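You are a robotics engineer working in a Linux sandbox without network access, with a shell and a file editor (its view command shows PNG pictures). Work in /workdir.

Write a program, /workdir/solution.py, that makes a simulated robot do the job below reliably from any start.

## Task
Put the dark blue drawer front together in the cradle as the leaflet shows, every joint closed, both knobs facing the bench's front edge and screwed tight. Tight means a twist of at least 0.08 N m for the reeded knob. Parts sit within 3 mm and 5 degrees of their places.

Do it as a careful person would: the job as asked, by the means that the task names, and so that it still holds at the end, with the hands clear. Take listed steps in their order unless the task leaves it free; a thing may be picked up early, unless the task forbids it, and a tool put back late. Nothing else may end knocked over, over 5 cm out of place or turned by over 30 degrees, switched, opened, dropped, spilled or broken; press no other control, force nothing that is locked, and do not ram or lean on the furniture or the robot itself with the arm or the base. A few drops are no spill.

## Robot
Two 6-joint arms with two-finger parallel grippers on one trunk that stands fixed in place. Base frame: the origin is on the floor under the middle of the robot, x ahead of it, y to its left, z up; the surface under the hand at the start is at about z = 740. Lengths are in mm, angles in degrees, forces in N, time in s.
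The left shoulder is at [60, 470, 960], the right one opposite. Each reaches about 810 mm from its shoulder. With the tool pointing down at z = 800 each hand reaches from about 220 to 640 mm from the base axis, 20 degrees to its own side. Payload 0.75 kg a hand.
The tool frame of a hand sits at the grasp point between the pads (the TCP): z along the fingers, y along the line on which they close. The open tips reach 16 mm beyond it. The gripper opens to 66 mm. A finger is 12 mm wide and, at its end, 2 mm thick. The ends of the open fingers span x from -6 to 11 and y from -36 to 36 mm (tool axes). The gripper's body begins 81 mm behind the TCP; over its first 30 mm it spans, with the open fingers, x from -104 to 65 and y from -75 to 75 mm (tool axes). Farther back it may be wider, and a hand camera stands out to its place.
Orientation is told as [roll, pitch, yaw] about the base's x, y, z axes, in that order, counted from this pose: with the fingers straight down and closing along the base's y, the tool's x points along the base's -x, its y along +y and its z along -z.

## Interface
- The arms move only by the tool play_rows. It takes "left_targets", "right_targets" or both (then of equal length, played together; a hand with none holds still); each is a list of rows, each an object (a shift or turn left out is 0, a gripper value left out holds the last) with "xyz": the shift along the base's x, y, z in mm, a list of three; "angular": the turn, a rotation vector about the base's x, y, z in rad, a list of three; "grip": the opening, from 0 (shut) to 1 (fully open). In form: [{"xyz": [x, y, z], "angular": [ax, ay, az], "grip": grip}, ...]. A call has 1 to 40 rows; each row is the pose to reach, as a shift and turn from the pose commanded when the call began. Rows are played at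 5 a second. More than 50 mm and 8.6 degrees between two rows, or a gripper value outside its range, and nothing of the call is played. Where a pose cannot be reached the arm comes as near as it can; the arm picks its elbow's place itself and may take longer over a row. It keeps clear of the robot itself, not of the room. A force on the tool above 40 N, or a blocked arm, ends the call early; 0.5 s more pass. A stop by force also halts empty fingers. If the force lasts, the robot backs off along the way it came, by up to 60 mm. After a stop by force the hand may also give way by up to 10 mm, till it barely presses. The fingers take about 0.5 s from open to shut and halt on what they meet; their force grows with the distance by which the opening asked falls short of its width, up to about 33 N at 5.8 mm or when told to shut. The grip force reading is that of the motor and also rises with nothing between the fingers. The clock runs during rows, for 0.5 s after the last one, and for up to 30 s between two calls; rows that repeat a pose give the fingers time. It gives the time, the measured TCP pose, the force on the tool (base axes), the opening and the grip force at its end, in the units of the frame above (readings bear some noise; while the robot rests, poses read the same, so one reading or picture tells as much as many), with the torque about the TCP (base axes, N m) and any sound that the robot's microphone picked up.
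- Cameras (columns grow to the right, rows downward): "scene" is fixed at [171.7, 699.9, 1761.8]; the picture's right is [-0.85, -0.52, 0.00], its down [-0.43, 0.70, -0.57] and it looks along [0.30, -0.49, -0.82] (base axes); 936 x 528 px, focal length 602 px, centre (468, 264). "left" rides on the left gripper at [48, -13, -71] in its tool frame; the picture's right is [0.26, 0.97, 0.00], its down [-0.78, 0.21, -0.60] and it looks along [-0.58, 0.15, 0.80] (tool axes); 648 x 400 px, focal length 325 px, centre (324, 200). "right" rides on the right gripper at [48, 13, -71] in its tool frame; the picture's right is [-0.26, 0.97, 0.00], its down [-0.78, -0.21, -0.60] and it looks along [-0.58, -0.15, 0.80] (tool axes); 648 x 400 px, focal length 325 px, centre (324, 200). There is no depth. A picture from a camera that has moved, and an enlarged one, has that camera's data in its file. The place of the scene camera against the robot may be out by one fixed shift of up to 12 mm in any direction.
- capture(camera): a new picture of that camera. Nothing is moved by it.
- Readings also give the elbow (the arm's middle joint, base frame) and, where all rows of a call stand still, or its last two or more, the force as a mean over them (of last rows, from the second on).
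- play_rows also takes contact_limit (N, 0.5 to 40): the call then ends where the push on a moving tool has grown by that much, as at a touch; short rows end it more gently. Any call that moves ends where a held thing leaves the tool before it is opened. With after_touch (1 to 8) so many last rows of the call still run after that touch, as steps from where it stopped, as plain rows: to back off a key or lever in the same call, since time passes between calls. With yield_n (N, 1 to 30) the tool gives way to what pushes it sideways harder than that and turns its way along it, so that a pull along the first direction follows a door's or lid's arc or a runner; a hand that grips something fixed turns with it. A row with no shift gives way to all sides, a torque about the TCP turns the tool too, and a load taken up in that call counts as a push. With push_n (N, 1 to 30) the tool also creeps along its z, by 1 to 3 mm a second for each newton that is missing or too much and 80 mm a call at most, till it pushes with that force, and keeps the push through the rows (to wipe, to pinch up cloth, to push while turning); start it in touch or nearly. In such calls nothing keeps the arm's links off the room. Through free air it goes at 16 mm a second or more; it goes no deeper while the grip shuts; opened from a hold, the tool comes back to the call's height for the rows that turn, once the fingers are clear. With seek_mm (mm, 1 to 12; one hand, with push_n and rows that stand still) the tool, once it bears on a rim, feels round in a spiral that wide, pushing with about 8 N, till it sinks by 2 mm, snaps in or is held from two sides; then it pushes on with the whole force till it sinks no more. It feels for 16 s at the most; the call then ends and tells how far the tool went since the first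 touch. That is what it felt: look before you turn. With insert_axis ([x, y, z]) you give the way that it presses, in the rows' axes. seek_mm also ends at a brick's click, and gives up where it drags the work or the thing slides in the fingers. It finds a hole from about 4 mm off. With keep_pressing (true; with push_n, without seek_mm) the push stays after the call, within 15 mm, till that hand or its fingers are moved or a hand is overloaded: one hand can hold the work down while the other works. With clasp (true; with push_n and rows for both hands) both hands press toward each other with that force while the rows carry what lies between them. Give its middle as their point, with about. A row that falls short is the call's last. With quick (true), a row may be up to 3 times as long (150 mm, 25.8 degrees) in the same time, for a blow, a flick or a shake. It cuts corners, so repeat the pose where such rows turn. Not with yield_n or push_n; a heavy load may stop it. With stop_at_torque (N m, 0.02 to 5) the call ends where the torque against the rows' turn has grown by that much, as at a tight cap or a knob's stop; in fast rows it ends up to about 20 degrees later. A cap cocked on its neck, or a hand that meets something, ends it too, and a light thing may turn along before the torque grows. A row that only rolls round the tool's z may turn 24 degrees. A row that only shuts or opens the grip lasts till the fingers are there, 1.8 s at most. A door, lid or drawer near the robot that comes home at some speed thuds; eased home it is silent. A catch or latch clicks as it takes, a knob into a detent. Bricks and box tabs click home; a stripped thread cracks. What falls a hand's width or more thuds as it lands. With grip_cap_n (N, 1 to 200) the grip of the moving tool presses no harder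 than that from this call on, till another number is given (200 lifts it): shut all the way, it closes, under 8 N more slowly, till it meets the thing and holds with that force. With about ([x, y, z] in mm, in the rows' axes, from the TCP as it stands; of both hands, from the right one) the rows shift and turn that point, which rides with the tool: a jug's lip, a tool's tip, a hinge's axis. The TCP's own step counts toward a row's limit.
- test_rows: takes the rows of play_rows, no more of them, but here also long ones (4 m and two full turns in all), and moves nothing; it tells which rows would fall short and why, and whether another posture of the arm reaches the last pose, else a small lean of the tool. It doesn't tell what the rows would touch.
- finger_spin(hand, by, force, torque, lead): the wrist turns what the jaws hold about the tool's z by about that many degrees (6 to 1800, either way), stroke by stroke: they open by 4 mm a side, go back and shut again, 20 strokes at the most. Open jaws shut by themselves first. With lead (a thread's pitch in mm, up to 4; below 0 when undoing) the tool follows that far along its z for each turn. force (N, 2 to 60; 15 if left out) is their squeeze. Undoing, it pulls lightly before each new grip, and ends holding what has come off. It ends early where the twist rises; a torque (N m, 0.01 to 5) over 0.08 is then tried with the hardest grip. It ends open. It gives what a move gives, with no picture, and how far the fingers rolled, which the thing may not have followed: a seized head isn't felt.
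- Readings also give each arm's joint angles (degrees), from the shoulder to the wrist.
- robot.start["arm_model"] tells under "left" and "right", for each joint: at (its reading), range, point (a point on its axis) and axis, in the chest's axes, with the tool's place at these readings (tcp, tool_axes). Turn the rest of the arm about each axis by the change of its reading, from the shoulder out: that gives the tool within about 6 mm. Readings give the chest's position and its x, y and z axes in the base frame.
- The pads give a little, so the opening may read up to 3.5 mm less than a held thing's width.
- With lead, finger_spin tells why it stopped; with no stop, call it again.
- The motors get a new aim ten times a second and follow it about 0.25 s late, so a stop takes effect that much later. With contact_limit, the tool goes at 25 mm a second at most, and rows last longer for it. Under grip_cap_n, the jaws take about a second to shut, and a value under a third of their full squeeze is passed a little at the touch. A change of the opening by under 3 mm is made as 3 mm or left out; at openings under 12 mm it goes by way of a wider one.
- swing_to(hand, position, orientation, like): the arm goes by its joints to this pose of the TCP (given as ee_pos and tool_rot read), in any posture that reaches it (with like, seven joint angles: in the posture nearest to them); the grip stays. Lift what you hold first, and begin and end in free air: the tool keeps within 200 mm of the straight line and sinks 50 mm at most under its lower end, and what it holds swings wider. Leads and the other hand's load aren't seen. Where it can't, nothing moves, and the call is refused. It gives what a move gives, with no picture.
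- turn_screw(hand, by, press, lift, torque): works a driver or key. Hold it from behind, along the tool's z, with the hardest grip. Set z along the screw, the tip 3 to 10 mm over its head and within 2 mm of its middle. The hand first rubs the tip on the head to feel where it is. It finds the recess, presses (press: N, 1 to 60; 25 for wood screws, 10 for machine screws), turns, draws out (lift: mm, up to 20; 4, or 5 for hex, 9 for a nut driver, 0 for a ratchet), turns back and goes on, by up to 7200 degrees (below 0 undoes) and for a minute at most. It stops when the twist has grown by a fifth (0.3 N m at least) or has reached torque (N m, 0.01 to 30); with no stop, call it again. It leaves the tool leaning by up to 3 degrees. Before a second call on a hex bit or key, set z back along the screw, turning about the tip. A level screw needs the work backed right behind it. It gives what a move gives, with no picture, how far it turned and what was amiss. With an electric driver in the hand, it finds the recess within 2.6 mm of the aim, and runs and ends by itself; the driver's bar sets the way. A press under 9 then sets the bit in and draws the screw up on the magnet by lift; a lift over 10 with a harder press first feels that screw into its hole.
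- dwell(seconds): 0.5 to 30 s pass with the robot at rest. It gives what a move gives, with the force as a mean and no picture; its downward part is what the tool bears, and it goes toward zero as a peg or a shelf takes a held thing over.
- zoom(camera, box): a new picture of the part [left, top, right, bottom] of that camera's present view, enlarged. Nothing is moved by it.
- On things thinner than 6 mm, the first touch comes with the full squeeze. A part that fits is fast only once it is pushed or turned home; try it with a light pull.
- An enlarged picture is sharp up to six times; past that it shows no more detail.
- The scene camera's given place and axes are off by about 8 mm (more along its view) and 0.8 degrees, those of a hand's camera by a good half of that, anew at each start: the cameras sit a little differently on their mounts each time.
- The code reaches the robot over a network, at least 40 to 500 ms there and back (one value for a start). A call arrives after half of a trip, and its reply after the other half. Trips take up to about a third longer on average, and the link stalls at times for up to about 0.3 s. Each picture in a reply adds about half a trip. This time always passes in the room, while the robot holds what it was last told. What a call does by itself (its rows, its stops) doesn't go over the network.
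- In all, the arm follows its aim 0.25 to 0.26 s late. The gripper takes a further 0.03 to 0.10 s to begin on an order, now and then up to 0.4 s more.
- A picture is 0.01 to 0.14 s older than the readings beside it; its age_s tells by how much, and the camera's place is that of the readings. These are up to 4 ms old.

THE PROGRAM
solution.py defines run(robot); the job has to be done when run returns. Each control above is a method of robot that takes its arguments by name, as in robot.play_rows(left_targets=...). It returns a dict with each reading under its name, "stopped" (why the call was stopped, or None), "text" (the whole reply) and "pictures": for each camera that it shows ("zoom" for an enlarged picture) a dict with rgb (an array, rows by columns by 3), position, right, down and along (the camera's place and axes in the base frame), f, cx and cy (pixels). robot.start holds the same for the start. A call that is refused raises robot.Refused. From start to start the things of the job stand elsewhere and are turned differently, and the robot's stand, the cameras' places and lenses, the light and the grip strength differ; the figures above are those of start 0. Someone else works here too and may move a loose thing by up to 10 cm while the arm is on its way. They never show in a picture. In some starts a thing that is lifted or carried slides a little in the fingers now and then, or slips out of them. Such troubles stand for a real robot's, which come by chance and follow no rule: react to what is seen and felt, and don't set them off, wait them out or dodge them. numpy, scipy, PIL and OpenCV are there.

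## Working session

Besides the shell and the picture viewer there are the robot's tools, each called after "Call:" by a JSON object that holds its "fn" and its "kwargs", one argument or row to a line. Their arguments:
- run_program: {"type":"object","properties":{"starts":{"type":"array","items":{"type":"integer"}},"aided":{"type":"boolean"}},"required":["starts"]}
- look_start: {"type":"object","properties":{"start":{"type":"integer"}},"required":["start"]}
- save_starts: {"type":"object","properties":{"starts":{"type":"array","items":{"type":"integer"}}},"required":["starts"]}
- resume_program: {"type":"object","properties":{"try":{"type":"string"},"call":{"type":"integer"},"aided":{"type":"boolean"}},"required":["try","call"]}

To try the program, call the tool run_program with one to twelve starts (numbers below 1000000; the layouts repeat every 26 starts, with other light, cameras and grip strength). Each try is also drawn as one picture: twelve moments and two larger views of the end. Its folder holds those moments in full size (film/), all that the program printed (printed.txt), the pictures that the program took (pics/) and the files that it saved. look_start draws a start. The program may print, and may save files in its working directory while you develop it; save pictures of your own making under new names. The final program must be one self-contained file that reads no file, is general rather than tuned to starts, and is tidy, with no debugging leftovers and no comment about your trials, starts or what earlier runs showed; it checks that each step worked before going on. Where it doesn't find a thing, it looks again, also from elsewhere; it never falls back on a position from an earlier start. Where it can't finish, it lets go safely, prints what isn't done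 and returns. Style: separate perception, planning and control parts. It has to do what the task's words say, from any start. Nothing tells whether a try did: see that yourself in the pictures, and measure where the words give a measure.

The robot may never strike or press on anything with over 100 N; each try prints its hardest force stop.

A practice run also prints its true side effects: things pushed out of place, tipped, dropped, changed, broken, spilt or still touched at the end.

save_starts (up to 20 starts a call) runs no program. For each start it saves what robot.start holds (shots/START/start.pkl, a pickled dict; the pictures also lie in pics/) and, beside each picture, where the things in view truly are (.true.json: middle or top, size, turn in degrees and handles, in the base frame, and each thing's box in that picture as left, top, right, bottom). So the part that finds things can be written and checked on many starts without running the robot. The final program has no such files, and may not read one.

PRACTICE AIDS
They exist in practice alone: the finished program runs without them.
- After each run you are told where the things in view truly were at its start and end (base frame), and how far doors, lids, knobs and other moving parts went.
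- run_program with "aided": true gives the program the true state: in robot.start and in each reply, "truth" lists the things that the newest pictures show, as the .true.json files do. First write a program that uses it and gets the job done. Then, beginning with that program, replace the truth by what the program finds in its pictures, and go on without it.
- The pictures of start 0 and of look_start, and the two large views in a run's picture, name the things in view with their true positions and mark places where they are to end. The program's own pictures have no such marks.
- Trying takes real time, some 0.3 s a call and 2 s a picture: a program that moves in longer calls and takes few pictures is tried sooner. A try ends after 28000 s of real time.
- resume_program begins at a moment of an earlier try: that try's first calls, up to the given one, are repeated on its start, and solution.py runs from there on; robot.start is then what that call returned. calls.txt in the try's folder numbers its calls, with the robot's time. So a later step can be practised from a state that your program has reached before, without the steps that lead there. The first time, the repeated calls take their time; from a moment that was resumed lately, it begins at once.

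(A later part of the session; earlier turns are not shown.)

```bash
cd /workdir && awk '/TIGHTEN|INSERT .* knob/{f=1} f' runs/022_start14/log.txt | grep -v "checkpoint" | grep -v "twist \[(0" | cut -c1-250 | tail -n +108 | head -150
```

```text
[677 909]     look knob 287 d1.5/0.2 0/0 39/49 41/49   ERR [1.2 1.1 0.8]
[679 910]     look knob 287 d0.1/0.2 0/0 53/64 53/64   ERR [1.1 1.1 0.8]
[685 917]     look knob 287 d0.7/0.5 0/0 55/62 55/62   ERR [1.  0.7 0.3]
[685 917]   held w30 at[-31.   0.   0.] z[ 1.  0. -0.] x[-0. -0. -1.] width 28.6
[685 917] INSERT right knob right cost 1.8 q [  71.   53.   77. -101.   75.   42.]
[688 927]     look knob 287 d0.5/0.3 46/47 53/58 52/57   ERR [ 0.1 -0.1  0.7]
[693 938]     look knob 287 d0.4/0.2 91/93 51/58 51/58   ERR [0.8 0.9 0.9]
[693 938]     lift 24.0..24.1 aside 3.5 [-24.    2.6   2.2] rot [ 0.5 -0.1  0.1] lean 0.6 F [-3. -6.  5.]
[696 940]     settle [-8.5  2.5  2.2] [ 0.2 -1.3  0.4] [0.4 0.6 0.9] [ 0.3 -0.2 -0.4] F [ 1.  1. -2.]
[698 940]     look knob 287 d0.0/0.1 80/82 55/58   ERR [0.9 0.5 1.2]
[698 940]     lift 15.0..15.0 aside 0.5 [-15.    0.3  -0.4] rot [-0.1  0.1  0. ] lean 0.4 F [ 1.  1. -2.]
[698 940]   STEP right knob 12.0 [0. 0. 0.]
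[699 942]     lift 7.0..7.1 aside 0.6 [-7.   0.5  0.3] rot [-0.2  0.  -0.2] lean 0.4 F [ -6. -11.   5.]
[701 942]     look knob 287 d0.0/0.1 68/69 54/58   ERR [0.6 0.8 1. ]
[701 942]     lift 7.1..7.2 aside 0.7 [-7.2  0.5  0.4] rot [-0.1 -0.1 -0.3] lean 0.5 F [ -6. -11.   5.]
[701 942]   PUSH right knob 5
[701 942]     lift 7.1..7.2 aside 0.7 [-7.2  0.5  0.4] rot [-0.1 -0.1 -0.3] lean 0.5 F [ -6. -11.   5.]
[702 943]     lift 4.3..4.4 aside 1.4 [-4.4  0.8  1.1] rot [-0.1 -0.1 -0.3] lean 0.5 F [ -8. -15.   7.]
[704 943]     look knob 287 d0.0/0.1 63/65 53/58 52/58   ERR [1.8 0.  1.4]
[704 943]     lift 5.2..5.6 aside 1.1 [-5.4  0.6  0.9] rot [-0.1 -0.8 -0.3] lean 1.1 F [ -8. -15.   7.]
[710 952]     look knob 287 d1.2/1.0 42/42 24/24   ERR [ 0.7 -0.   0.7]
[711 953] TIGHTEN right knob
[712 957] STEADY left w20 at[  0.  42. -14.] z[0.  0.3 0.9] x[ 0.  -0.9  0.3] cost 0.3
[716 966]     look rail 7 d0.9/0.4 62/65 55/55   ERR [ 1.5 -5.1 -1.1]
[719 976]     look rail 7 d1.2/0.3 197/208 75/76   ERR [ 2.4 -4.6 -0.5]
[723 989]     settle [-40.6  75.7 -39.5] [-23.1  19.6 -25.9] [ -8.7   7.9 -15. ] [-7.   0.2 -7.1] F [-4.  3. -5.]
[726 994] SETBACK Lost("the rail isn't where it should be") ['tighten', 'steady', 'close_on']
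[730 1004]     look rail 7 d1.6/0.2 234/259 90/93   ERR [ 2.4 -4.8 -0.5]
[730 1004]     lift -1.6..0.6 aside 2.0 [-0.7 -0.8 -0.6] rot [ 0.1 -5.2  0.1] lean 0.0 F 
[730 1004]     lift -0.1..1.7 aside 1.1 [-1.2  0.   0.8] rot [ 0.2 -2.2 -0.2] lean -5.2 F 
[730 1004] INSPECT [] ['bottom rail', 'left stile', 'right stile', 'muntin', 'left panel', 'right panel', 'top rail', 'left knob', 'right knob'] 15.0 [-0.7 -0.8 -0.6] [-8.4 -0.7 -0.8] [-6.9 -1.5  0.3] [-6.1 -3.  -0.6] [-8.7  0.2 -0.7] [-7.4 -3.  -1.3
[730 1004]   TRUE [('kn', 441, 9, 844), ('kn', 446, 167, 844), ('mu', 464, 89, 847), ('pa', 458, 9, 846), ('pa', 458, 167, 846), ('ra', 457, 88, 920), ('ra', 471, 89, 775), ('st', 464, -69, 847), ('st', 464, 246, 847)]
[731 1005] TIGHTEN right knob
[733 1020] STEADY right w20 at[  0.  85. -12.] z[ 0.  -0.3  0.9] x[ 0.  -0.9 -0.3] cost 0.6
[736 1026]     look rail 7 d1.5/0.5 151/162 89/90   ERR [ 2.  -5.6 -1.2]
[739 1028]     look rail 7 d0.6/1.0 139/148 134/136   ERR [ 1.4 -5.5 -1.5]
[746 1036]     settle [-16.7  -2.7  -0.4] [ 1.3 -0.9 -3.3] [-0.8 -0.1  3.5] [-1.5 -0.5  0.2] [ 0.3 -0.1  1.5] F [-5. -3.  1.]
[747 1037]   steady miss [-0.2 -0.6  3.1] F [-6.9, 0.3, 15.0]
[749 1038]     look knob 287 d0.9/0.4 17/40 59/73 48/70   ERR [ 0.  -0.1  1.2]
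[752 1041]     look knob 287 d1.2/0.8 67/73 51/57 50/57   ERR [0.6 0.4 0.9]
[757 1046]     settle [-25.8  -8.5  -1.5] [2.7 0.3 0.5] [-2.7 -1.2 -2.3] [2.8 1.2 1.6] [-2.7 -1.4  0.2] [ 1.7  2.5 -2.4] F [  5. -14.  -9.]
[757 1046]     lift 3.0..3.3 aside 2.1 [-3.1  2.1  0.2] rot [ 0.2 -0.7 -0.1] lean 0.4 F 
[757 1046]   knob lift 3.1 at [-1.7 -0.9 -0.6] true [('kn', 450, 12, 846), ('kn', 454, 169, 846), ('pa', 467, 12, 846), ('pa', 467, 169, 846), ('ra', 473, 89, 775), ('ra', 473, 90, 920)] F other [-5.1, 1.1, 16.3]
[758 1049]   twist [(39.0, 162), (0, 6)] 8 0.01 30.0 [439.8, 10.2, 854.8]
[760 1051]     look knob 287 d1.4/0.5 39/42 57/60   ERR [ 0.2  0.3 -0.7]
[765 1056]     settle [3.3 1.4 6.4] [ 3.2  1.1 10.2] [-7.8 -6.  -1.4] [ 0.6 -1.6  3.1] [-0.  -0.3 -1.6] [-0.3 -0.3 -1.4] F [  4. -12.  -8.]
[765 1056]     lift 4.0..4.3 aside 2.1 [-4.1  1.9 -0.8] rot [ 0.1 -0.3 -0.5] lean 0.8 F 
[765 1056]   knob lift 4.1 at [-1.6 -1.  -1.4] true [('kn', 451, 11, 847), ('kn', 456, 169, 846), ('pa', 468, 11, 846), ('pa', 468, 169, 846), ('ra', 472, 89, 775), ('ra', 475, 89, 920)] F other [-5.1, 1.1, 16.2]
[766 1062]   ! play_rows stopped in row 16 (left hand): the held thing left the tool; the commanded pose is now the measured one | stopped in row 16 (left hand): the held thing left the tool; the commanded pose is now the measured one
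[766 1062]   twist [(39.0, 162), (0, 6)] 8 -0.02 0.0 [438.5, 5.7, 872.9]
[768 1063]     look knob 287 d2.5/0.7 41/43 36/38   ERR [0.4 2.7 0.1]
[771 1067]   ! play_rows stopped in row 4 (left hand): the force on the tool passed its limit at 40 N (the readings are from after the stop); the commanded pose is now the measured one | stops so far: 1, the hardest at 40 N stopped in row 4 (left han
[776 1074] SETBACK Setback("the right arm can't reach") ['tighten', 'release', 'open_and_leave', 'glide', 'line']
[780 1087]     look rail 7 d3.3/2.6 172/179 55/59   ERR [ 4.3 -6.3 -0.8]
[780 1087]     lift -1.4..1.0 aside 1.8 [ 1.   0.2 -0.2] rot [-0.3  1.4 -0.4] lean 0.0 F 
[780 1087]     lift -1.4..0.6 aside 3.0 [ 0.8 -0.7 -0.4] rot [ 0.2 -1.3 -0.5] lean -2.4 F 
[780 1087] INSPECT [] ['top rail', 'right knob'] 3.1 [ 1.   0.2 -0.2] [-0.6  0.9 -1.2] [-1.5  0.2  1.4] [-0.7 -0.8  0.1] [-0.4  2.2 -1.1] [-1.3 -2.1 -0.2] [-3.1 -0.2 -0.3] [ 1.1 -0.3 -2.9] [-7.1  1.3 -1.4]
[780 1087]   TRUE [('kn', 447, 13, 845), ('kn', 451, 171, 845), ('mu', 470, 91, 847), ('pa', 464, 13, 846), ('pa', 464, 171, 846), ('ra', 467, 91, 920), ('ra', 472, 91, 774), ('st', 470, -66, 847), ('st', 470, 249, 847)]
[781 1088] TIGHTEN right knob
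[782 1092] STEADY left w20 at[  0.  42. -14.] z[0.  0.3 0.9] x[ 0.  -0.9  0.3] cost 0.3
[785 1098]     look rail 7 d2.2/0.6 74/85 98/98   ERR [ 3.5 -5.9 -0.2]
[788 1100]     look rail 7 d0.6/0.1 79/89 92/92   ERR [ 3.4 -6.  -0.2]
[792 1104]     settle [ 0.8  3.5 -9.2] [-1.  -1.6 -4.3] [ 1.   2.3 -3. ] [-0.4 -2.7  1.5] F [-1.  2. -6.]
[798 1110]     settle [-6.6 -3.   2.8] [-0.5 -1.   2.5] [-1.4 -2.   2.1] [-0.8 -1.4  1.7] [-1.  -1.7  1.6] [-0.1 -0.5  1.9] F [-10.   6.  -0.]
[801 1113]   steady miss [-0.3  0.4  0.9] F [12.5, -21.4, 25.6]
[802 1113]     look knob 287 d0.4/0.4 49/49 38/44 39/46   ERR [-0.5  1.7 -0.4]
[805 1116]     look knob 287 d0.7/0.4 42/44 50/59 51/60   ERR [ 0.3  2.2 -0. ]
[808 1119]     settle [-20.6  -2.7   4.1] [-1.   0.9  1.5] [-0.2  1.   1. ] [ 0.2 -0.1 -0.3] F [-1. -2.  1.]
[808 1119]     lift 3.9..4.6 aside 3.7 [-4.2  3.4 -1.6] rot [ 0.1 -0.6 -1.3] lean -0.7 F 
[808 1119]   knob lift 4.2 at [-3.4  1.1 -1.1] true [('kn', 448, 14, 846), ('kn', 453, 171, 846), ('pa', 465, 14, 846), ('pa', 466, 171, 846), ('ra', 471, 94, 920), ('ra', 472, 91, 774)] F other [3.6, -12.6, 21.3]
[809 1123]   twist [(39.0, 3), (0, 165)] 8 0.01 29.4 [455.5, -16.1, 839.1]
[810 1128]   twist [(39.0, 3), (0, 165)] 8 -0.00 29.4 [455.3, -16.2, 839.4]
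[811 1134]   twist [(39.0, 3), (0, 165)] 8 -0.03 29.1 [455.5, -16.3, 840.0]
[812 1139]   twist [(39.0, 3), (0, 165)] 8 0.01 29.4 [455.2, -16.4, 839.7]
[813 1145]   twist [(39.0, 3), (0, 165)] 8 0.01 29.4 [455.2, -16.3, 839.8]
[815 1146]     look knob 287 d1.5/0.8 56/57 60/70 60/70   ERR [0.7 1.2 0. ]
[820 1150]     settle [ 0.3 -1.3  1. ] [0.6 0.1 0.8] [ 0.2  0.1 -1.8] [-0.7 -0.5 -1.9] [-0.5  0.3  2.5] [0.9 0.9 2.3] F [ -4. -14.   6.]
[820 1150]     lift 2.6..3.0 aside 3.4 [-2.8  3.1 -1.4] rot [ 0.1 -0.3 -0.6] lean -1.0 F 
[820 1150]   knob lift 2.8 at [-2.7  0.7 -1.2] true [('kn', 449, 14, 846), ('kn', 452, 171, 846), ('pa', 465, 14, 846), ('pa', 465, 171, 846), ('ra', 470, 94, 920), ('ra', 472, 91, 775)] F other [-0.2, -11.3, 21.2]
[821 1155]   twist [(39.0, 3), (0, 165)] 8 0.08 28.8 [456.9, -16.0, 839.5]
[823 1157]     look knob 287 d0.7/0.2 55/55 61/70 63/71   ERR [0.1 0.7 0.2]
[825 1158]     lift 2.1..2.3 aside 3.0 [-2.2  2.7 -1.4] rot [ 0.1 -0.1 -0.5] lean -0.8 F 
[825 1158]   knob lift 2.2 at [-2.1  0.3 -1.2] true [('kn', 450, 14, 846), ('kn', 452, 171, 846), ('pa', 465, 14, 846), ('pa', 465, 171, 846), ('ra', 470, 94, 920), ('ra', 472, 91, 774)] F other [0.7, -10.2, 22.1]
[826 1164]   twist [(39.0, 3), (0, 165)] 8 0.02 29.1 [455.4, -14.8, 841.6]
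[828 1165]     look knob 287 d0.5/0.1 50/53 54/65 54/65   ERR [0.6 0.8 0.4]
[830 1167]     lift 1.6..1.9 aside 3.2 [-1.8  2.9 -1.3] rot [ 0.1 -0.2 -0.6] lean -0.8 F 
[830 1167]   knob lift 1.8 at [-1.7  0.5 -1. ] true [('kn', 450, 14, 846), ('kn', 452, 171, 846), ('pa', 465, 14, 846), ('pa', 465, 171, 846), ('ra', 470, 94, 920), ('ra', 472, 91, 774)] F other [-1.2, -9.9, 20.4]
[831 1171]   twist [(39.0, 3), (0, 3)] 14 0.03 29.1 [454.9, -15.8, 840.0]
[841 1180]     look knob 287 d0.5/0.1 54/56 57/67 57/67   ERR [-0.   0.8  0.4]
[843 1182]     lift 1.1..1.4 aside 3.3 [-1.3  3.  -1.2] rot [ 0.1 -0.3 -0.6] lean -0.8 F 
[843 1182]   knob lift 1.3 at [-1.   0.7 -0.9] true [('kn', 451, 14, 846), ('kn', 452, 171, 846), ('pa', 465, 14, 846), ('pa', 465, 171, 846), ('ra', 470, 94, 920), ('ra', 472, 91, 774)] F other [-0.9, -10.2, 20.6]
[844 1186]   twist [(39.0, 3), (0, 3)] 14 -0.03 29.1 [457.0, -15.9, 839.6]
[854 1195]     look knob 287 d0.2/0.2 54/54 60/71 59/70   ERR [0.2 0.5 0.4]
[854 1195]     lift 1.0..1.3 aside 3.2 [-1.1  2.9 -1.3] rot [ 0.1 -0.3 -0.4] lean -0.8 F 
[854 1195]   knob lift 1.1 at [-1.   0.5 -1. ] true [('kn', 451, 14, 846), ('kn', 452, 171, 846), ('pa', 465, 14, 846), ('pa', 465, 171, 846), ('ra', 470, 94, 920), ('ra', 472, 91, 774)] F other [-0.7, -9.3, 20.3]
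[855 1199]   twist [(39.0, 3), (0, 3)] 14 0.04 29.1 [457.4, -15.8, 839.7]
[865 1209]     look knob 287 d0.4/0.1 54/55 61/71 61/71   ERR [0.6 0.4 0.4]
[865 1209]     lift 0.6..0.9 aside 3.3 [-0.8  2.9 -1.3] rot [ 0.1 -0.3 -0.4] lean -0.8 F 
[865 1209]   knob lift 0.8 at [-0.7  0.6 -1. ] true [('kn', 451, 14, 846), ('kn', 452, 171, 846), ('pa', 465, 14, 846), ('pa', 465, 171, 846), ('ra', 470, 94, 920), ('ra', 472, 91, 775)] F other [-0.8, -9.9, 20.3]
[866 1213]   twist [(39.0, 3), (0, 3)] 14 -0.01 29.1 [457.5, -15.7, 839.9]
[876 1222]     look knob 287 d0.2/0.2 54/55 60/71 62/72   ERR [-0.   0.3  0.4]
[876 1222]     lift 0.5..0.7 aside 3.3 [-0.6  2.9 -1.4] rot [ 0.1 -0.1 -0.5] lean -0.9 F 
[876 1222]   knob lift 0.6 at [-0.6  0.5 -1.1] true [('kn', 452, 14, 846), ('kn', 452, 171, 846), ('pa', 465, 14, 846), ('pa', 465, 171, 846), ('ra', 470, 94, 920), ('ra', 472, 91, 775)] F other [-0.6, -10.3, 19.9]
[877 1225]   twist [(39.0, 3)] 200 -0.02 38.9 [457.2, -16.4, 839.2]
[881 1229] TIGHT False
[882 1231]   twist [(39.0, 3), (0, 3)] 14 0.02 29.1 [457.1, -16.0, 839.9]
[892 1240]     look knob 287 d0.3/0.1 54/55 60/71 60/71   ERR [0.2 0.2 0.4]
[892 1240]     lift 0.2..0.4 aside 3.3 [-0.3  2.9 -1.4] rot [ 0.2 -0.  -0.5] lean -0.9 F 
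[892 1240]   knob lift 0.3 at [-0.3  0.5 -1.1] true [('kn', 452, 14, 846), ('kn', 452, 171, 846), ('pa', 465, 14, 846), ('pa', 465, 171, 846), ('ra', 470, 94, 920), ('ra', 472, 91, 775)] F other [-0.9, -9.3, 20.6]
[893 1243]   twist [(39.0, 3)] 200 -0.02 38.9 [457.5, -17.6, 839.3]
[902 1252] TIGHT True
[914 1274]     look rail 7 d1.5/0.4 319/335 28/34 30/35   ERR [ 2.3 -5.7 -0.3]
[914 1274]     lift 0.6..1.1 aside 1.4 [-0.9  0.5  0.9] rot [-0.   1.1  0. ] lean 0.0 F 
[914 1274]     lift -1.5..-0.2 aside 1.9 [-0.5 -0.3 -0.8] rot [-0.2 -0.9 -0.5] lean 0.3 F 
[914 1274] INSPECT [] [] 0.1 [-0.9  0.5  0.9] [-0.5  0.7  1. ] [1.1 0.5 0.5] [-0.4  0.6  1.4] [-1.3  3.4  0.5] [ 0.3 -1.8  0.4] [-0.1  0.3  0.1] [-0.5  2.2 -1.2] [-0.3  1.7 -1.3]
[914 1274]   TRUE [('kn', 453, 13, 846), ('kn', 453, 171, 846), ('mu', 472, 91, 847), ('pa', 465, 13, 846), ('pa', 465, 171, 846), ('ra', 471, 91, 774), ('ra', 472, 91, 920), ('st', 472, -66, 847), ('st', 472, 249, 847)]
[918 1288] END The drawer front is done.
```

```bash
cd /workdir && sed -n '712,727p;764,777p' runs/022_start14/calls.txt | cut -c1-220; cat dev/g_plan.py
```

```text
712 956.8 s play_rows
713 965.7 s play_rows
714 966.5 s play_rows
715 966.6 s capture
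716 966.8 s capture
717 976.1 s play_rows
718 976.2 s capture
719 976.4 s capture
720 984.4 s play_rows
721 986.6 s play_rows
722 988.0 s play_rows
723 989.0 s play_rows
724 990.2 s play_rows
725 991.9 s play_rows
726 993.9 s play_rows
727 1000.2 s play_rows
764 1054.9 s play_rows
765 1055.7 s play_rows
766 1061.7 s play_rows
767 1062.9 s play_rows
768 1063.0 s capture
769 1064.5 s play_rows
770 1065.9 s play_rows
771 1067.3 s play_rows
772 1068.5 s play_rows
773 1070.9 s play_rows
774 1071.7 s play_rows
775 1072.9 s play_rows
776 1073.9 s play_rows
777 1079.8 s play_rows


# ======================================================================================
# Planning: keeping clear of things
# ======================================================================================

USUAL_LOW = np.array([-160, -95, 30, -163, 18, -165]) * DEG
USUAL_HIGH = np.array([160, 62, 165, 163, 108, 165]) * DEG
STRETCH = np.array([6, 6, 3, 6, 6, 6]) * DEG
AT_WORK, IN_TRANSIT = np.array([7.0, 0.4, -1.0, 0.0]), np.array([25.0, 18.0, 15.0, 55.0])
RANDOM = np.random.default_rng(0)


def strain(q):
    """A cost that grows from 0 to 1 for each joint that nears an end of its usual range."""
    return (np.clip(1 - np.minimum(q - USUAL_LOW, USUAL_HIGH - q) / (22 * DEG), 0, 1) ** 2).sum()


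def block_distances(points, blocks):
    """The distance of each point from the nearest of some blocks (axes, centres and half sizes)."""
    axes, centres, halves = blocks
    beyond = np.abs((points - centres[:, None]) @ axes) - halves[:, None]
    outside = np.maximum(beyond, 0)
    return (np.sqrt(np.einsum("bpk,bpk->bp", outside, outside)) + np.minimum(beyond.max(2), 0)).min(0)


def stacked(placed):
    """The blocks of some (pose, blocks) pairs as three arrays."""
    rows = [(T[:3, :3], apply(T, centre), half) for T, blocks in placed for centre, half in blocks]
    return [np.array(column) for column in zip(*rows)]


class Arm:
    """An arm at true joint angles q, with its opening and the kind of thing that it holds at `hold`."""

    LINKS = np.array([(1 - t, t, 0) for t in (0.4, 0.6, 0.8, 1)] + [(0, 1 - t, t) for t in (0.17, 0.33, 0.5, 0.67, 0.83)])
    LINK_RADIUS = 48.0

    def __init__(self, hand, q, shift, opening, kind=None, hold=None):
        self.hand, self.q, self.shift, self.opening, self.kind, self.hold = hand, q, shift, opening, kind, hold
        self.posture = Posture(hand, q)
        self.tool = shifted(self.posture.tool, shift)

    def at(self, q):
        return Arm(self.hand, q, self.shift, self.opening, self.kind, self.hold)

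    def reaching(self, tool, slack=0.0):
        """The arm with its tool at this pose, or None if that is out of its usual range."""
        q = joint_angles(self.hand, shifted(tool, -self.shift))
        if q is None or (q < USUAL_LOW - slack).any() or (q > USUAL_HIGH + slack).any():
            return None
        return self.at(q)

    def holding(self, opening, kind=None, hold=None):
        return Arm(self.hand, self.q, self.shift, opening, kind, hold)

    def balls(self):
        """Centres and radii that cover the links, the hand, the fingers and the load, and where these start."""
        joints = np.array([self.posture.shoulder, self.posture.elbow, self.posture.wrist]) + self.shift
        spheres = HAND_SPHERES[self.hand]
        local = [spheres[:, :3]] + [probes + side * self.opening / 2 * EY for side, probes in FINGER_PROBES.items()]
        centres = np.vstack([self.LINKS @ joints, apply(self.tool, np.vstack(local))])
        starts = [0, len(self.LINKS) + len(spheres), len(centres)]
        centres = np.vstack([centres, apply(self.tool @ self.hold, self.kind.probes) if self.kind else [1e4 * EZ]])
        radii = np.zeros(len(centres))
        radii[:starts[1]] = np.r_[np.full(len(self.LINKS), self.LINK_RADIUS), spheres[:, 3]]
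        return centres, radii, starts

    def from_itself(self):
        """How far the hand's outer parts and the load are from the arm's own links."""
        centres, radii, starts = self.balls
        links, outer = len(self.LINKS), np.r_[starts[1] - 4:starts[1], starts[2]:len(centres)]
        return (cdist(centres[outer], centres[:links - 1]).min(1) - radii[outer]).min() - self.LINK_RADIUS

    def from_arm(self, arm):
        """The distance of each of this arm's balls from another arm and its load."""
        centres, radii, starts = arm.balls
        distances = (cdist(self.balls[0], centres[:starts[2]]) - np.maximum(radii[:starts[2]], 4)).min(1)
        distances[:self.balls[2][1]] -= 6
        if arm.kind:
            distances = np.minimum(distances, block_distances(self.balls[0], stacked([(arm.tool @ arm.hold, arm.kind.blocks)])))
        return distances


class Room:
    """What stands still round the work: the robot's stand, the bench with its ends, and the leaflet."""

    YS = np.arange(-1000.0, 1001, 20)
    FLOOR = [PLATFORM, (np.array([BENCH_FRONT + 500, 0, BENCH_Z - 50]), np.array([500, 1500, 50]))]

    def __init__(self, middle, leaflet=None, used=None):
        """Where the leaflet isn't known, the bench counts as free only as far back as the points `used` lie on it."""
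        self.middle, self.back = middle, np.full(len(self.YS), 520.0 if leaflet is None else 790.0)
        self.placed = [(np.eye(4), self.FLOOR)] + [(leaflet, LEAFLET.blocks)] * (leaflet is not None)
        if leaflet is None and used is not None:
            aside = np.maximum(np.abs(self.YS[:, None] - used[:, 1]) - 60, 0)
            self.back = np.maximum((used[:, 0] + 15 - 0.5 * aside).max(1), np.median(used[:, 0]) + 60)

    def within(self, points):
        """How far some points are from the ends and the back of the free space."""
        x, y, z = points.T
        behind = 0.9 * (np.interp(y, self.YS, self.back) - x) + 0.45 * (z - BENCH_Z)
        return np.minimum(760 - np.abs(y - self.middle), np.maximum(behind, z - 1030))


class Workspace:
    """What the arms must keep clear of: the room, the things and each other."""

    LEVERS = np.array([750, 750, 550, 330, 350, 200])

    def __init__(self, things, arms, room):
        """things maps each thing that isn't held to its pose."""
        self.things, self.arms, self.room = things, arms, room
        self.blocks = stacked(room.placed + [(T, thing.kind.blocks) for thing, T in things.items()])

    def with_thing(self, thing, T=None):
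        """The same with a thing put elsewhere, or taken away."""
        things = {t: P for t, P in {**self.things, thing: T}.items() if P is not None}
        return Workspace(things, self.arms, self.room)

    def with_arms(self, *arms):
        return Workspace(self.things, arms, self.room)

    def clearance(self, arm):
        """The free distance round an arm's body, its fingers and its load, and how far over the bench the load is."""
        centres, radii, starts = arm.balls
        free = np.minimum(block_distances(centres, self.blocks), self.room.within(centres))
        for near in self.arms:
            if near.hand != arm.hand:
                free = np.minimum(free, arm.from_arm(near))
        clear = np.minimum.reduceat(free - radii, starts)
        clear[0] = min(clear[0], arm.from_itself() + 10)
        return np.r_[clear, centres[starts[2]:, 0].mean() - BENCH_FRONT if arm.kind else np.inf]

    def along(self, arm, tools, need, slack=0.0):
        """The arm at each of some tool poses and its least clearance; None if one is out of reach or too tight."""
        arms = []
        for tool in tools:
            there = arm.reaching(tool, slack)
            if there is None or arms and np.abs(there.q - arms[-1].q).max() > 2:
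                return None
            arms.append(there)
        least = np.full(4, np.inf)
        for step in arms:
            least = np.minimum(least, self.clearance(step))
            if (least < need).any():
                return None
        return arms, least

    def stroke(self, arm):
        """The angles of the last joint between which the hand can roll freely, in the clockwise order."""
        ends, need = [], min(18, self.clearance(arm)[0] - 1)
        for step in np.array([-1, 1]) * SIDE[arm.hand] * 6 * DEG:
            q = arm.q
            while abs(q[5] + step) < 168 * DEG and self.clearance(arm.at(q + step * np.eye(6)[5]))[0] > need:
                q = q + step * np.eye(6)[5]
            ends.append(q[5])
        return ends

    def _share_free(self, arm, start, end, need):
        """The share of a straight move of the joints that is free."""
        length, done, safe = np.abs(end - start) @ self.LEVERS + 1e-6, 0.0, 0.0
        while True:
            spare = (self.clearance(arm.at(start + done * (end - start))) - need).min()
            if spare < 0:
                return safe
            if done == 1:
                return 1.0
            safe, done = done, min(1.0, done + max(1.5 * spare, 20) / length)

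    def route(self, arm, goal):
        """Joint angles that lead the arm to the goal by free straight moves, or None."""
        need = np.minimum(IN_TRANSIT, np.minimum(self.clearance(arm), self.clearance(arm.at(goal))) - 2)
        if self._share_free(arm, arm.q, goal, need) == 1:
            return [goal]
        trees = [[[arm.q]], [[goal]]]
        for count in range(600):
            width = min(0.15 + count / 150, 1) * np.array([0.6, 0.6, 0.6, 1.2, 0.7, 1.5])
            target = arm.q + RANDOM.random() * (goal - arm.q) + width * (RANDOM.normal(size=6) - (0, 0.6, 0.3, 0, 0, 0))
            target, paths = np.clip(target, USUAL_LOW, USUAL_HIGH), {}
            for k in (count % 2, 1 - count % 2):
                path = min(trees[k], key=lambda nodes: np.abs(nodes[-1] - target) @ self.LEVERS)
                share = self._share_free(arm, path[-1], target, need)
                if share < 1:
                    share *= 0.8
                target = path[-1] + share * (target - path[-1])
                paths[k] = path + [target]
                if share > 0.05:
                    trees[k].append(paths[k])
            if share == 1:
                return self._shortened(arm, paths[0] + paths[1][-2::-1], need)[1:]
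        return None

    def _shortened(self, arm, path, need):
        for _ in range(4):
            k = 1
            while k < len(path) - 1:
                before, after = path[k - 1], path[k + 1]
                eased = (path[k] + (before + after) / 2) / 2
                if self._share_free(arm, before, after, need) == 1:
                    del path[k]
                    continue
                if self._share_free(arm, before, eased, need) == self._share_free(arm, eased, after, need) == 1:
                    path[k] = eased
                k += 1
        return path


# ======================================================================================
# Planning: grasps
# ======================================================================================


class Grasp:
    """A way to hold a part: the tool's pose in the part's axes, the way in, the part's width there and a cost."""

    squared = None

    def __init__(self, tool, into, width, cost, planned=True):
        self.tool, self.hold, self.into, self.width, self.cost = tool, inverse(tool), into, width, cost
        self.opening, self.planned = min(width + 18, FULL_OPENING), planned

    @property
    def swivels(self):
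        """Whether this is a hold on a panel's stud, round which the panel turns easily."""
        return self.width < 6

    def measured(self, hold):
        """The same grasp with the part where it truly sits in the hand."""
        return Grasp(inverse(hold), self.into, self.width, self.cost, False)

    def turned(self, turn):
        """The grasp that a turn of the part's axes makes of this one."""
        return Grasp(turn @ self.tool, turn[:3, :3] @ self.into, self.width, self.cost, self.planned)

    def askew(self, angle):
        """This grasp with the pads at an angle to the part; as they shut, it becomes the grasp `squared`."""
        spot = self.tool @ pose(None, (3.5, 0, 8))
        grasp = self.turned(spot @ pose(rot_x(angle)) @ inverse(spot))
        grasp.squared, grasp.cost = self, self.cost + 1 + 4 * abs(angle)
        return grasp

    def approach(self, T):
        """The tool's poses on a part at T, and on the way out from there; a level way out soon bends up."""
        way = -T[:3, :3] @ unit(self.into + self.tool[:3, 2])
        level = abs(way[2]) < 0.15 and self.width < 45
        return [shifted(T @ self.tool, by) for by in (0, 20 * way, 22 * way + 45 * EZ if level else 48 * way)]


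def pinches(centre, into, closing, room, width, leans, cost=0.0, off_axis=3.5):
    """Grasps on a spot, with fingertips that go `room` beyond it, leaning about the line on which they close."""
    grasps = []
    for flip, lean in itertools.product((-1, 1), {sign * lean * DEG for lean in leans for sign in (-1, 1)}):
        R = rotation(lean * closing) @ axes_from(into, flip * closing)
        beyond = min((room - 5 * abs(np.sin(lean))) / np.cos(lean), 14)
        grasps.append(Grasp(pose(R, centre - R @ (off_axis, 0, 16 - beyond)), into, width, cost + 0.8 * lean ** 2))
    return grasps


def rail_grasps():
    grasps = []
    for s, y in itertools.product((-1, 1), (0, -28, 28)):
        grasps += pinches(np.array([0, y, s * 9]), -s * EZ, EX, 13, 20, (0, 15, 30, 45), abs(y) / 50)
        grasps += pinches(y * EY, -s * EX, EZ, 7.5, 45, (0, 20, 35), abs(y) / 50)
    return grasps


def upright_grasps():
    grasps = []
    for s in (-1, 1):
        for z in (0, -18, 18):
            grasps += pinches(z * EZ, -s * EX, EY, 7.5, 45, (0, 15, 27, 40), abs(z) / 100)
        grasps += pinches(s * 30 * EZ, -s * EZ, EX, 12, 20, (0, 20, 40, 55, 70))
    return grasps


def panel_grasps():
    grasps = []
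    for turn in np.arange(0, 180, 22.5) * DEG:
        grasps += pinches(-11.4 * EX, EX, rot_x(turn) @ EY, 6.4, 5, (0, 15, 28, 40, 47))
    for s in (-1, 1):
        grasps += pinches(s * 43 * EZ, -s * EZ, EX, 12, 8, (0, 20, 35, 50))
    return grasps


def knob_grasps():
    """Grasps on the rim of the cap: from its top, from the side of the foot, and across a knob that has toppled."""
    grasps = pinches(-22 * EX, -EZ, EY, 9, KNOB_WIDTH, (0, 15, 30), 1, 0)
    for closing in (rot_x(turn * DEG) @ EY for turn in range(0, 180, 30)):
        grasps += pinches(-22 * EX, EX, closing, 9, KNOB_WIDTH, (0, 20, 35, 43), 0, 0)
        grasps += pinches(-21 * EX, -EX, closing, 6, KNOB_WIDTH, (0, 20, 35), 0.5, 0)
    return grasps


GRASPS = {"rail": rail_grasps(), "upright": upright_grasps(), "panel": panel_grasps(), "knob": knob_grasps()}
KNOB_GRIP = 28.5
STEADYING_GRASPS = [grasp for y in range(-160, 161, 40)
                    for grasp in pinches(np.array([0, y, -9]), EZ, EX, 13, 20, (0, 20, 35, 45, 55))]
SCREWING_GRASPS = [Grasp(pose(axes_from(EX, rot_x(turn * DEG) @ EY), -KNOB_GRIP * EX), EX, KNOB_WIDTH, 0)
< truncated lines 331-390 >
... (PLATE + RAIL_HEIGHT / 2) * EZ), {22: EX})
    stiles = [Slot(hand + " stile", STILE, rail, pose(rot_z(np.pi * (s < 0)), (0, -s * STILE_Y, height)), mortise)
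              for hand, s in SIDE.items()]
    muntin = Slot("muntin", MUNTIN, rail, pose(None, height * EZ), mortise)
    panels = [Slot(hand + " panel", PANEL, rail, pose(None, (0, -s * PANEL_Y, height)), {129: EY, 109: EX}, [stile, muntin])
              for (hand, s), stile in zip(SIDE.items(), stiles)]
    top = Slot("top rail", RAIL, rail, shifted(HALF_TURN_X, 2 * height * EZ), mortise, stiles + [muntin])
    knobs = [Slot(hand + " knob", KNOB, panel, pose(None, -4 * EX), {STUD: EZ}, way=EX, stop=THREAD - 1)
             for hand, panel in zip(SIDE, panels)]
    return [[cradle], [rail], stiles, [muntin], panels, [top], knobs]


class Option:
    """A way to do something with one hand, and what it costs."""

    def __init__(self, cost, arm, grasp, **details):
        self.cost, self.arm, self.grasp = cost, arm, grasp
        self.__dict__.update(details)


def cheapest(options):
    return min((option for option in options if option), key=lambda option: option.cost, default=None)


def effort(arms, clear):
    """The cost of some postures and of their least clearance."""
    return max(strain(arm.q) for arm in arms) + 1.5 * np.exp(-(clear[0] - AT_WORK[0]) / 12)


class Planner:
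    """Chooses hands, grasps and meeting places for one part that is to go into one slot."""

    def __init__(self, space, thing, slot=None, avoid=()):
        self.space, self.arms = space.with_arms(*avoid).with_thing(thing), {arm.hand: arm for arm in space.arms}
        self.thing, self.slot, self.grasps, self.start = thing, slot, GRASPS[thing.family], space.things.get(thing)

    def reach(self, hand, grasp, T, slack=0.0):
        """Going in to the part at T with open fingers, or out again. Fingers that have held it are clear of it."""
        arm, tools = self.arms[hand].holding(grasp.opening), grasp.approach(T)
        if not arm.reaching(tools[0], slack):
            return None
        going = (self.space.with_thing(self.thing, T) if grasp.planned else self.space).along(arm, tools, AT_WORK, slack)
        return going and Option(grasp.cost + effort(*going), going[0][-1], grasp, at=going[0][0])

    def pick(self, hand, grasp, T, slack=0.0):
        """Taking the part from where it rests at T."""
        option = self.reach(hand, grasp, T, slack)
        lifting = option and self.space.along(option.at.holding(grasp.width, self.thing.kind, grasp.hold),
                                              [shifted(T @ grasp.tool, 45 * EZ)], AT_WORK, slack)
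        if not lifting:
            return None
        option.cost += max(strain(lifting[0][0].q) - strain(option.at.q), 0)
        return option

    def put(self, hand, grasp, slack=0.0):
        """The best way to bring the part home in this grasp; `turn` is the symmetry that it uses."""
        slot, options = self.slot, []
        if slot.kind is KNOB and grasp.tool[0, 2] < np.cos(28 * DEG):
            return None
        arm, base = self.arms[hand].holding(grasp.width, slot.kind, grasp.hold), self.space.things[slot.base.thing]
        poses = [slot.offset, slot.staging(), slot.raised(slot.depth / 2), slot.raised(slot.depth + 12)]
        poses += [slot.offset @ pose(rot_x(roll)) for roll in slot.rolls]
        for turn in slot.kind.symmetries:
            going = self.space.along(arm, [base @ T @ turn @ grasp.tool for T in poses], AT_WORK - (0, 0, np.inf, 0), slack)
            leaving = going and self.reach(hand, grasp, base @ poses[-1 if slot.kind is KNOB else 0] @ turn, slack)
            if leaving:
                options.append(Option(max(effort(*going), leaving.cost - grasp.cost), going[0][1], grasp, turn=turn))
        return cheapest(options)

    def puts(self):
        """The ways to bring the part home, by hand and grasp; stretched if there are no others."""
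        for slack in (0, STRETCH / 2) if self.slot else ():
            options = list(filter(None, (self.put(hand, grasp, slack) for hand in SIDE for grasp in self.grasps)))
            if options:
                return {(option.arm.hand, option.grasp): option for option in options}
        return {}

    def picks(self, stretching=True):
        """The ways to take the part from where it is, cheapest first; stretched or askew if there are no others."""
        options = [self.pick(hand, grasp, self.start) for hand in SIDE for grasp in self.grasps]
        if stretching and not any(options):
            options = [self.pick(hand, grasp.askew(angle * DEG), self.start, STRETCH)
                       for hand in SIDE for grasp in self.grasps for angle in (0, -7, 7, -14, 14)]
        return sorted(filter(None, options), key=lambda option: option.cost)

    def direct(self, picks):
        """The best of some picks after which the same hand can put the part home."""
        return cheapest(Option(pick.cost + self.puts[key].cost, pick.arm, pick.grasp) for pick in picks
                        if (key := (pick.arm.hand, pick.grasp.squared or pick.grasp)) in self.puts)

    def best_pick(self):
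        """The pick that leads home best: directly, through the other hand, or else by way of the bench."""
        picks = self.picks()
        options = [self.direct(picks)]
        if not options[0] or options[0].cost > 2:
            for hand in SIDE:
                for pick in [pick for pick in picks if pick.arm.hand == hand][:8]:
                    meeting = self.handover(hand, pick.grasp.squared or pick.grasp, 150)
                    if meeting:
                        options.append(Option(1.5 + pick.cost + meeting.cost, pick.arm, pick.grasp))
        return cheapest(options) or cheapest(Option(pick.cost + 6, pick.arm, pick.grasp) for pick in picks)

    def handover(self, hand, grasp, tries=700):
        """Where the part, held in this grasp, can pass to the other hand in a grasp that leads home.

        A knob that only this hand can put home passes all the same, to be laid down the right way up.
        """
        takers = [put for (taker, _), put in self.puts.items() if taker != hand]
        if not takers and self.thing.kind is KNOB:
            takers = self.puts.values()
        takers = sorted((put for put in takers if not put.grasp.swivels and self._compatible(hand, grasp, put.grasp)),
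                        key=lambda put: put.cost + put.grasp.cost)[:10]
        giver, taker, meetings = self.arms[hand].holding(grasp.width, self.thing.kind, grasp.hold), self.arms[other(hand)], []
        for _ in range(tries * bool(takers)):
            R = axes_from(RANDOM.normal((0.3, 0.7 * SIDE[hand], -0.5), 0.4), RANDOM.normal(size=3))
            T = pose(R @ grasp.hold[:3, :3], RANDOM.uniform((335, -110, 860), (470, 110, 1060)))
            first = giver.reaching(T @ grasp.tool)
            for put in takers if first else ():
                second = taker.reaching(T @ put.grasp.tool)
                if second:
                    cost = put.cost + put.grasp.cost + strain(first.q) + strain(second.q) + (T[2, 3] - 860) / 400
                    meetings.append(Option(cost, first, put.grasp, pose=T))
        for meeting in sorted(meetings, key=lambda option: option.cost)[:60]:
            T, taking = meeting.pose, meeting.grasp
            if (self.space.clearance(meeting.arm) < IN_TRANSIT + 5).any():
                continue
            coming = self.space.with_arms(meeting.arm).along(taker.holding(taking.opening), taking.approach(T), AT_WORK + (3, 4, 0, 0))
            holder = coming and coming[0][0].holding(taking.width)
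            if coming and self.space.with_arms(holder).along(giver.holding(grasp.opening), grasp.approach(T), AT_WORK):
                return meeting
        return None

    def _compatible(self, hand, grasp, taking):
        """Whether two hands can be on the part in these grasps at once."""
        def points(hand, grasp):
            tips = [probes + side * grasp.opening / 2 * EY for side, probes in FINGER_PROBES.items()]
            balls = np.vstack([HAND_SPHERES[hand] + (0, 0, 0, 7)] + [np.c_[tip, np.full(len(tip), 7)] for tip in tips])
            return apply(grasp.tool, balls[:, :3]), balls[:, 3]

        (a, ra), (b, rb) = points(hand, grasp), points(other(hand), taking)
        return (cdist(a, b) - ra[:, None] - rb).min() > 3

    def regrasp(self):
        """A hold on the part, which stands in its slot, in which it can be brought home."""
        options = []
        for (hand, _), put in self.puts.items():
            option = self.reach(hand, put.grasp.turned(put.turn), self.start, 4 * DEG)
            options.append(option and Option(option.cost + put.cost, option.arm, option.grasp))
        return cheapest(options)

    def resting_place(self, hand, grasp, is_bare):
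        """Where to lay the part down so that it is out of the way and easy to take; with less care if need be."""
        kind, options = self.thing.kind, []
        others = [column[len(Room.FLOOR):] for column in self.space.blocks]
        for count in range(24000):
            careless = count > 14000
            if careless and options or sum(option.cost < 1.6 + len(options) / 40 for option in options) >= 4:
                break
            attitude = kind.rests[count % len(kind.rests)]
            place = RANDOM.uniform((BENCH_FRONT + 25, -560, 0), (640, 560, 8 * careless))
            T = pose(rot_z(RANDOM.uniform(-np.pi, np.pi)) @ attitude,
                     place + (0, self.space.room.middle, BENCH_Z - (kind.shape.points @ attitude[2]).min()))
            points = apply(T, kind.probes)
            if not is_bare(points) or block_distances(points, others).min() < (8 if careless else 22):
                continue
            down = self.pick(hand, grasp, T, 8 * DEG * careless)
            if down:
                options.append(Option(down.cost + self.onward_cost(T) + abs(place[1]) / 800, down.arm, grasp, pose=T))
        return cheapest(options)

    def onward_cost(self, T):
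        """What it costs to go on with the part from where it rests at T: home if that can be, or else a step nearer."""
        picks = filter(None, (self.pick(*key, T) for key in self.puts or itertools.product(SIDE, self.grasps)))
        onward = (self.direct if self.slot else cheapest)(picks)
        if onward:
            return onward.cost
        ways = {tuple(grasp.into) for _, grasp in self.puts}
        return 5 if any(self.pick(hand, grasp, T) for hand in SIDE for grasp in self.grasps if tuple(grasp.into) in ways) else 7


def rail_hold(space, rail, hand, y, avoid=()):
    """How a hand can take hold of the top rail of the front, near a given y."""
    planner = Planner(space, rail, None, avoid)
    options = [option for grasp in STEADYING_GRASPS if (option := planner.reach(hand, grasp, planner.start))]
    for option in options:
        option.cost += abs(option.at.tool[1, 3] - y) / 150
    return cheapest(options)


def screwing(space, slot, rail, cradle):
    """How to screw a slot's knob tight: an option for the hand that turns it, and one for the other on the top rail."""
    panel = slot.base.nominal(cradle)
    planner, turners = Planner(space.with_thing(slot.base.thing, panel), slot.thing), []
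    for hand, grasp in itertools.product(SIDE, SCREWING_GRASPS):
        option = planner.reach(hand, grasp, panel @ slot.raised(THREAD / 2), 8 * DEG)
        if option:
            start, end = planner.space.stroke(option.at)
            option.cost += 3 - abs(end - start) + 0.3 * abs(option.at.q[5] - (start + end) / 2)
            option.sweep = [option.at.at(np.r_[option.at.q[:5], roll]) for roll in np.linspace(start, end, 7)]
            turners.append(option)
    plans = []
    for turner in filter(None, (cheapest(option for option in turners if option.arm.hand == hand) for hand in SIDE)):
        holder = rail_hold(space, rail, other(turner.arm.hand), turner.at.tool[1, 3] + 30, turner.sweep + [turner.arm])
        plans.append((turner.cost + (holder.cost if holder else 6), turner, holder))
    return min(plans, key=lambda plan: plan[0])[1:] if plans else (None, None)


def built(space, slots, cradle):
    """The workspace as it will be when some more slots are filled."""
    for slot in slots:
        if not slot.thing:
            space = space.with_thing(Thing(slot.title, slot.family, slot.kind), slot.nominal(cradle))
    return space


def shut_in(space, thing, slots, cradle):
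    """Whether a loose part lies where some slots are, or would be hard to take once they are filled."""
    T = space.things[thing]
    places = stacked([(shifted(slot.nominal(cradle), lift * EZ), slot.kind.blocks) for slot in slots for lift in (0, 30)])
    if block_distances(apply(T, thing.kind.probes), places).min() < 8:
        return True
    later = cheapest(Planner(built(space, slots, cradle), thing).picks(stretching=False))
    if later and later.cost < 1.5:
        return False
    now = cheapest(Planner(space, thing).picks())
    return bool(now) and (not later or later.cost > now.cost + 0.5)


def obstacles(space, thing):
    """The loose parts without which a part could be taken."""
    T = space.things[thing]
    return [part for part, there in space.things.items() if part is not thing and not part.placed
            and gap(there, T)[0] < 320 and Planner(space.with_thing(part), thing).picks()]


def viewpoint(space, arm, mount, points, hidden, facing=None, across=None, nearest=130, suits=None):
    """A posture from which the arm's camera sees some points.

    hidden(arm, eye) tells the share of them that is hidden. The camera stands within 50 degrees of the
    direction `facing`, and rather at a right angle to the direction `across`; `suits` can rule directions out.
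    """
    centre, options = points.mean(0), []
    aim = rot_x(-12 * DEG)
    for _ in range(2500):
        direction, distance = unit(RANDOM.normal(size=3)), nearest * RANDOM.uniform(1, 1.8) ** 2
        direction[2] = abs(direction[2])
        if facing is not None:
            direction = unit(facing + 0.75 * direction)
        camera = pose(axes_from(-direction, RANDOM.normal(size=3)) @ aim, centre + distance * direction)
        there = (not suits or suits(direction)) and arm.reaching(camera @ inverse(mount))
        if there:
            cost = distance / 200 + strain(there.q) + np.abs(there.q - arm.q) @ Workspace.LEVERS / 2500
            cost += direction[2] ** 2 + (0 if across is None else 1.5 * (direction @ across) ** 2)
            options.append(Option(cost, there, None, eye=camera[:3, 3]))
    best = None
    for option in sorted(options, key=lambda option: option.cost):
        if best and option.cost > best.cost:
            break
        if (space.clearance(option.arm) > IN_TRANSIT + 3).all():
            option.cost += 4 * hidden(option.arm, option.eye)
            best = cheapest([best, option])
    return best and best.arm
```

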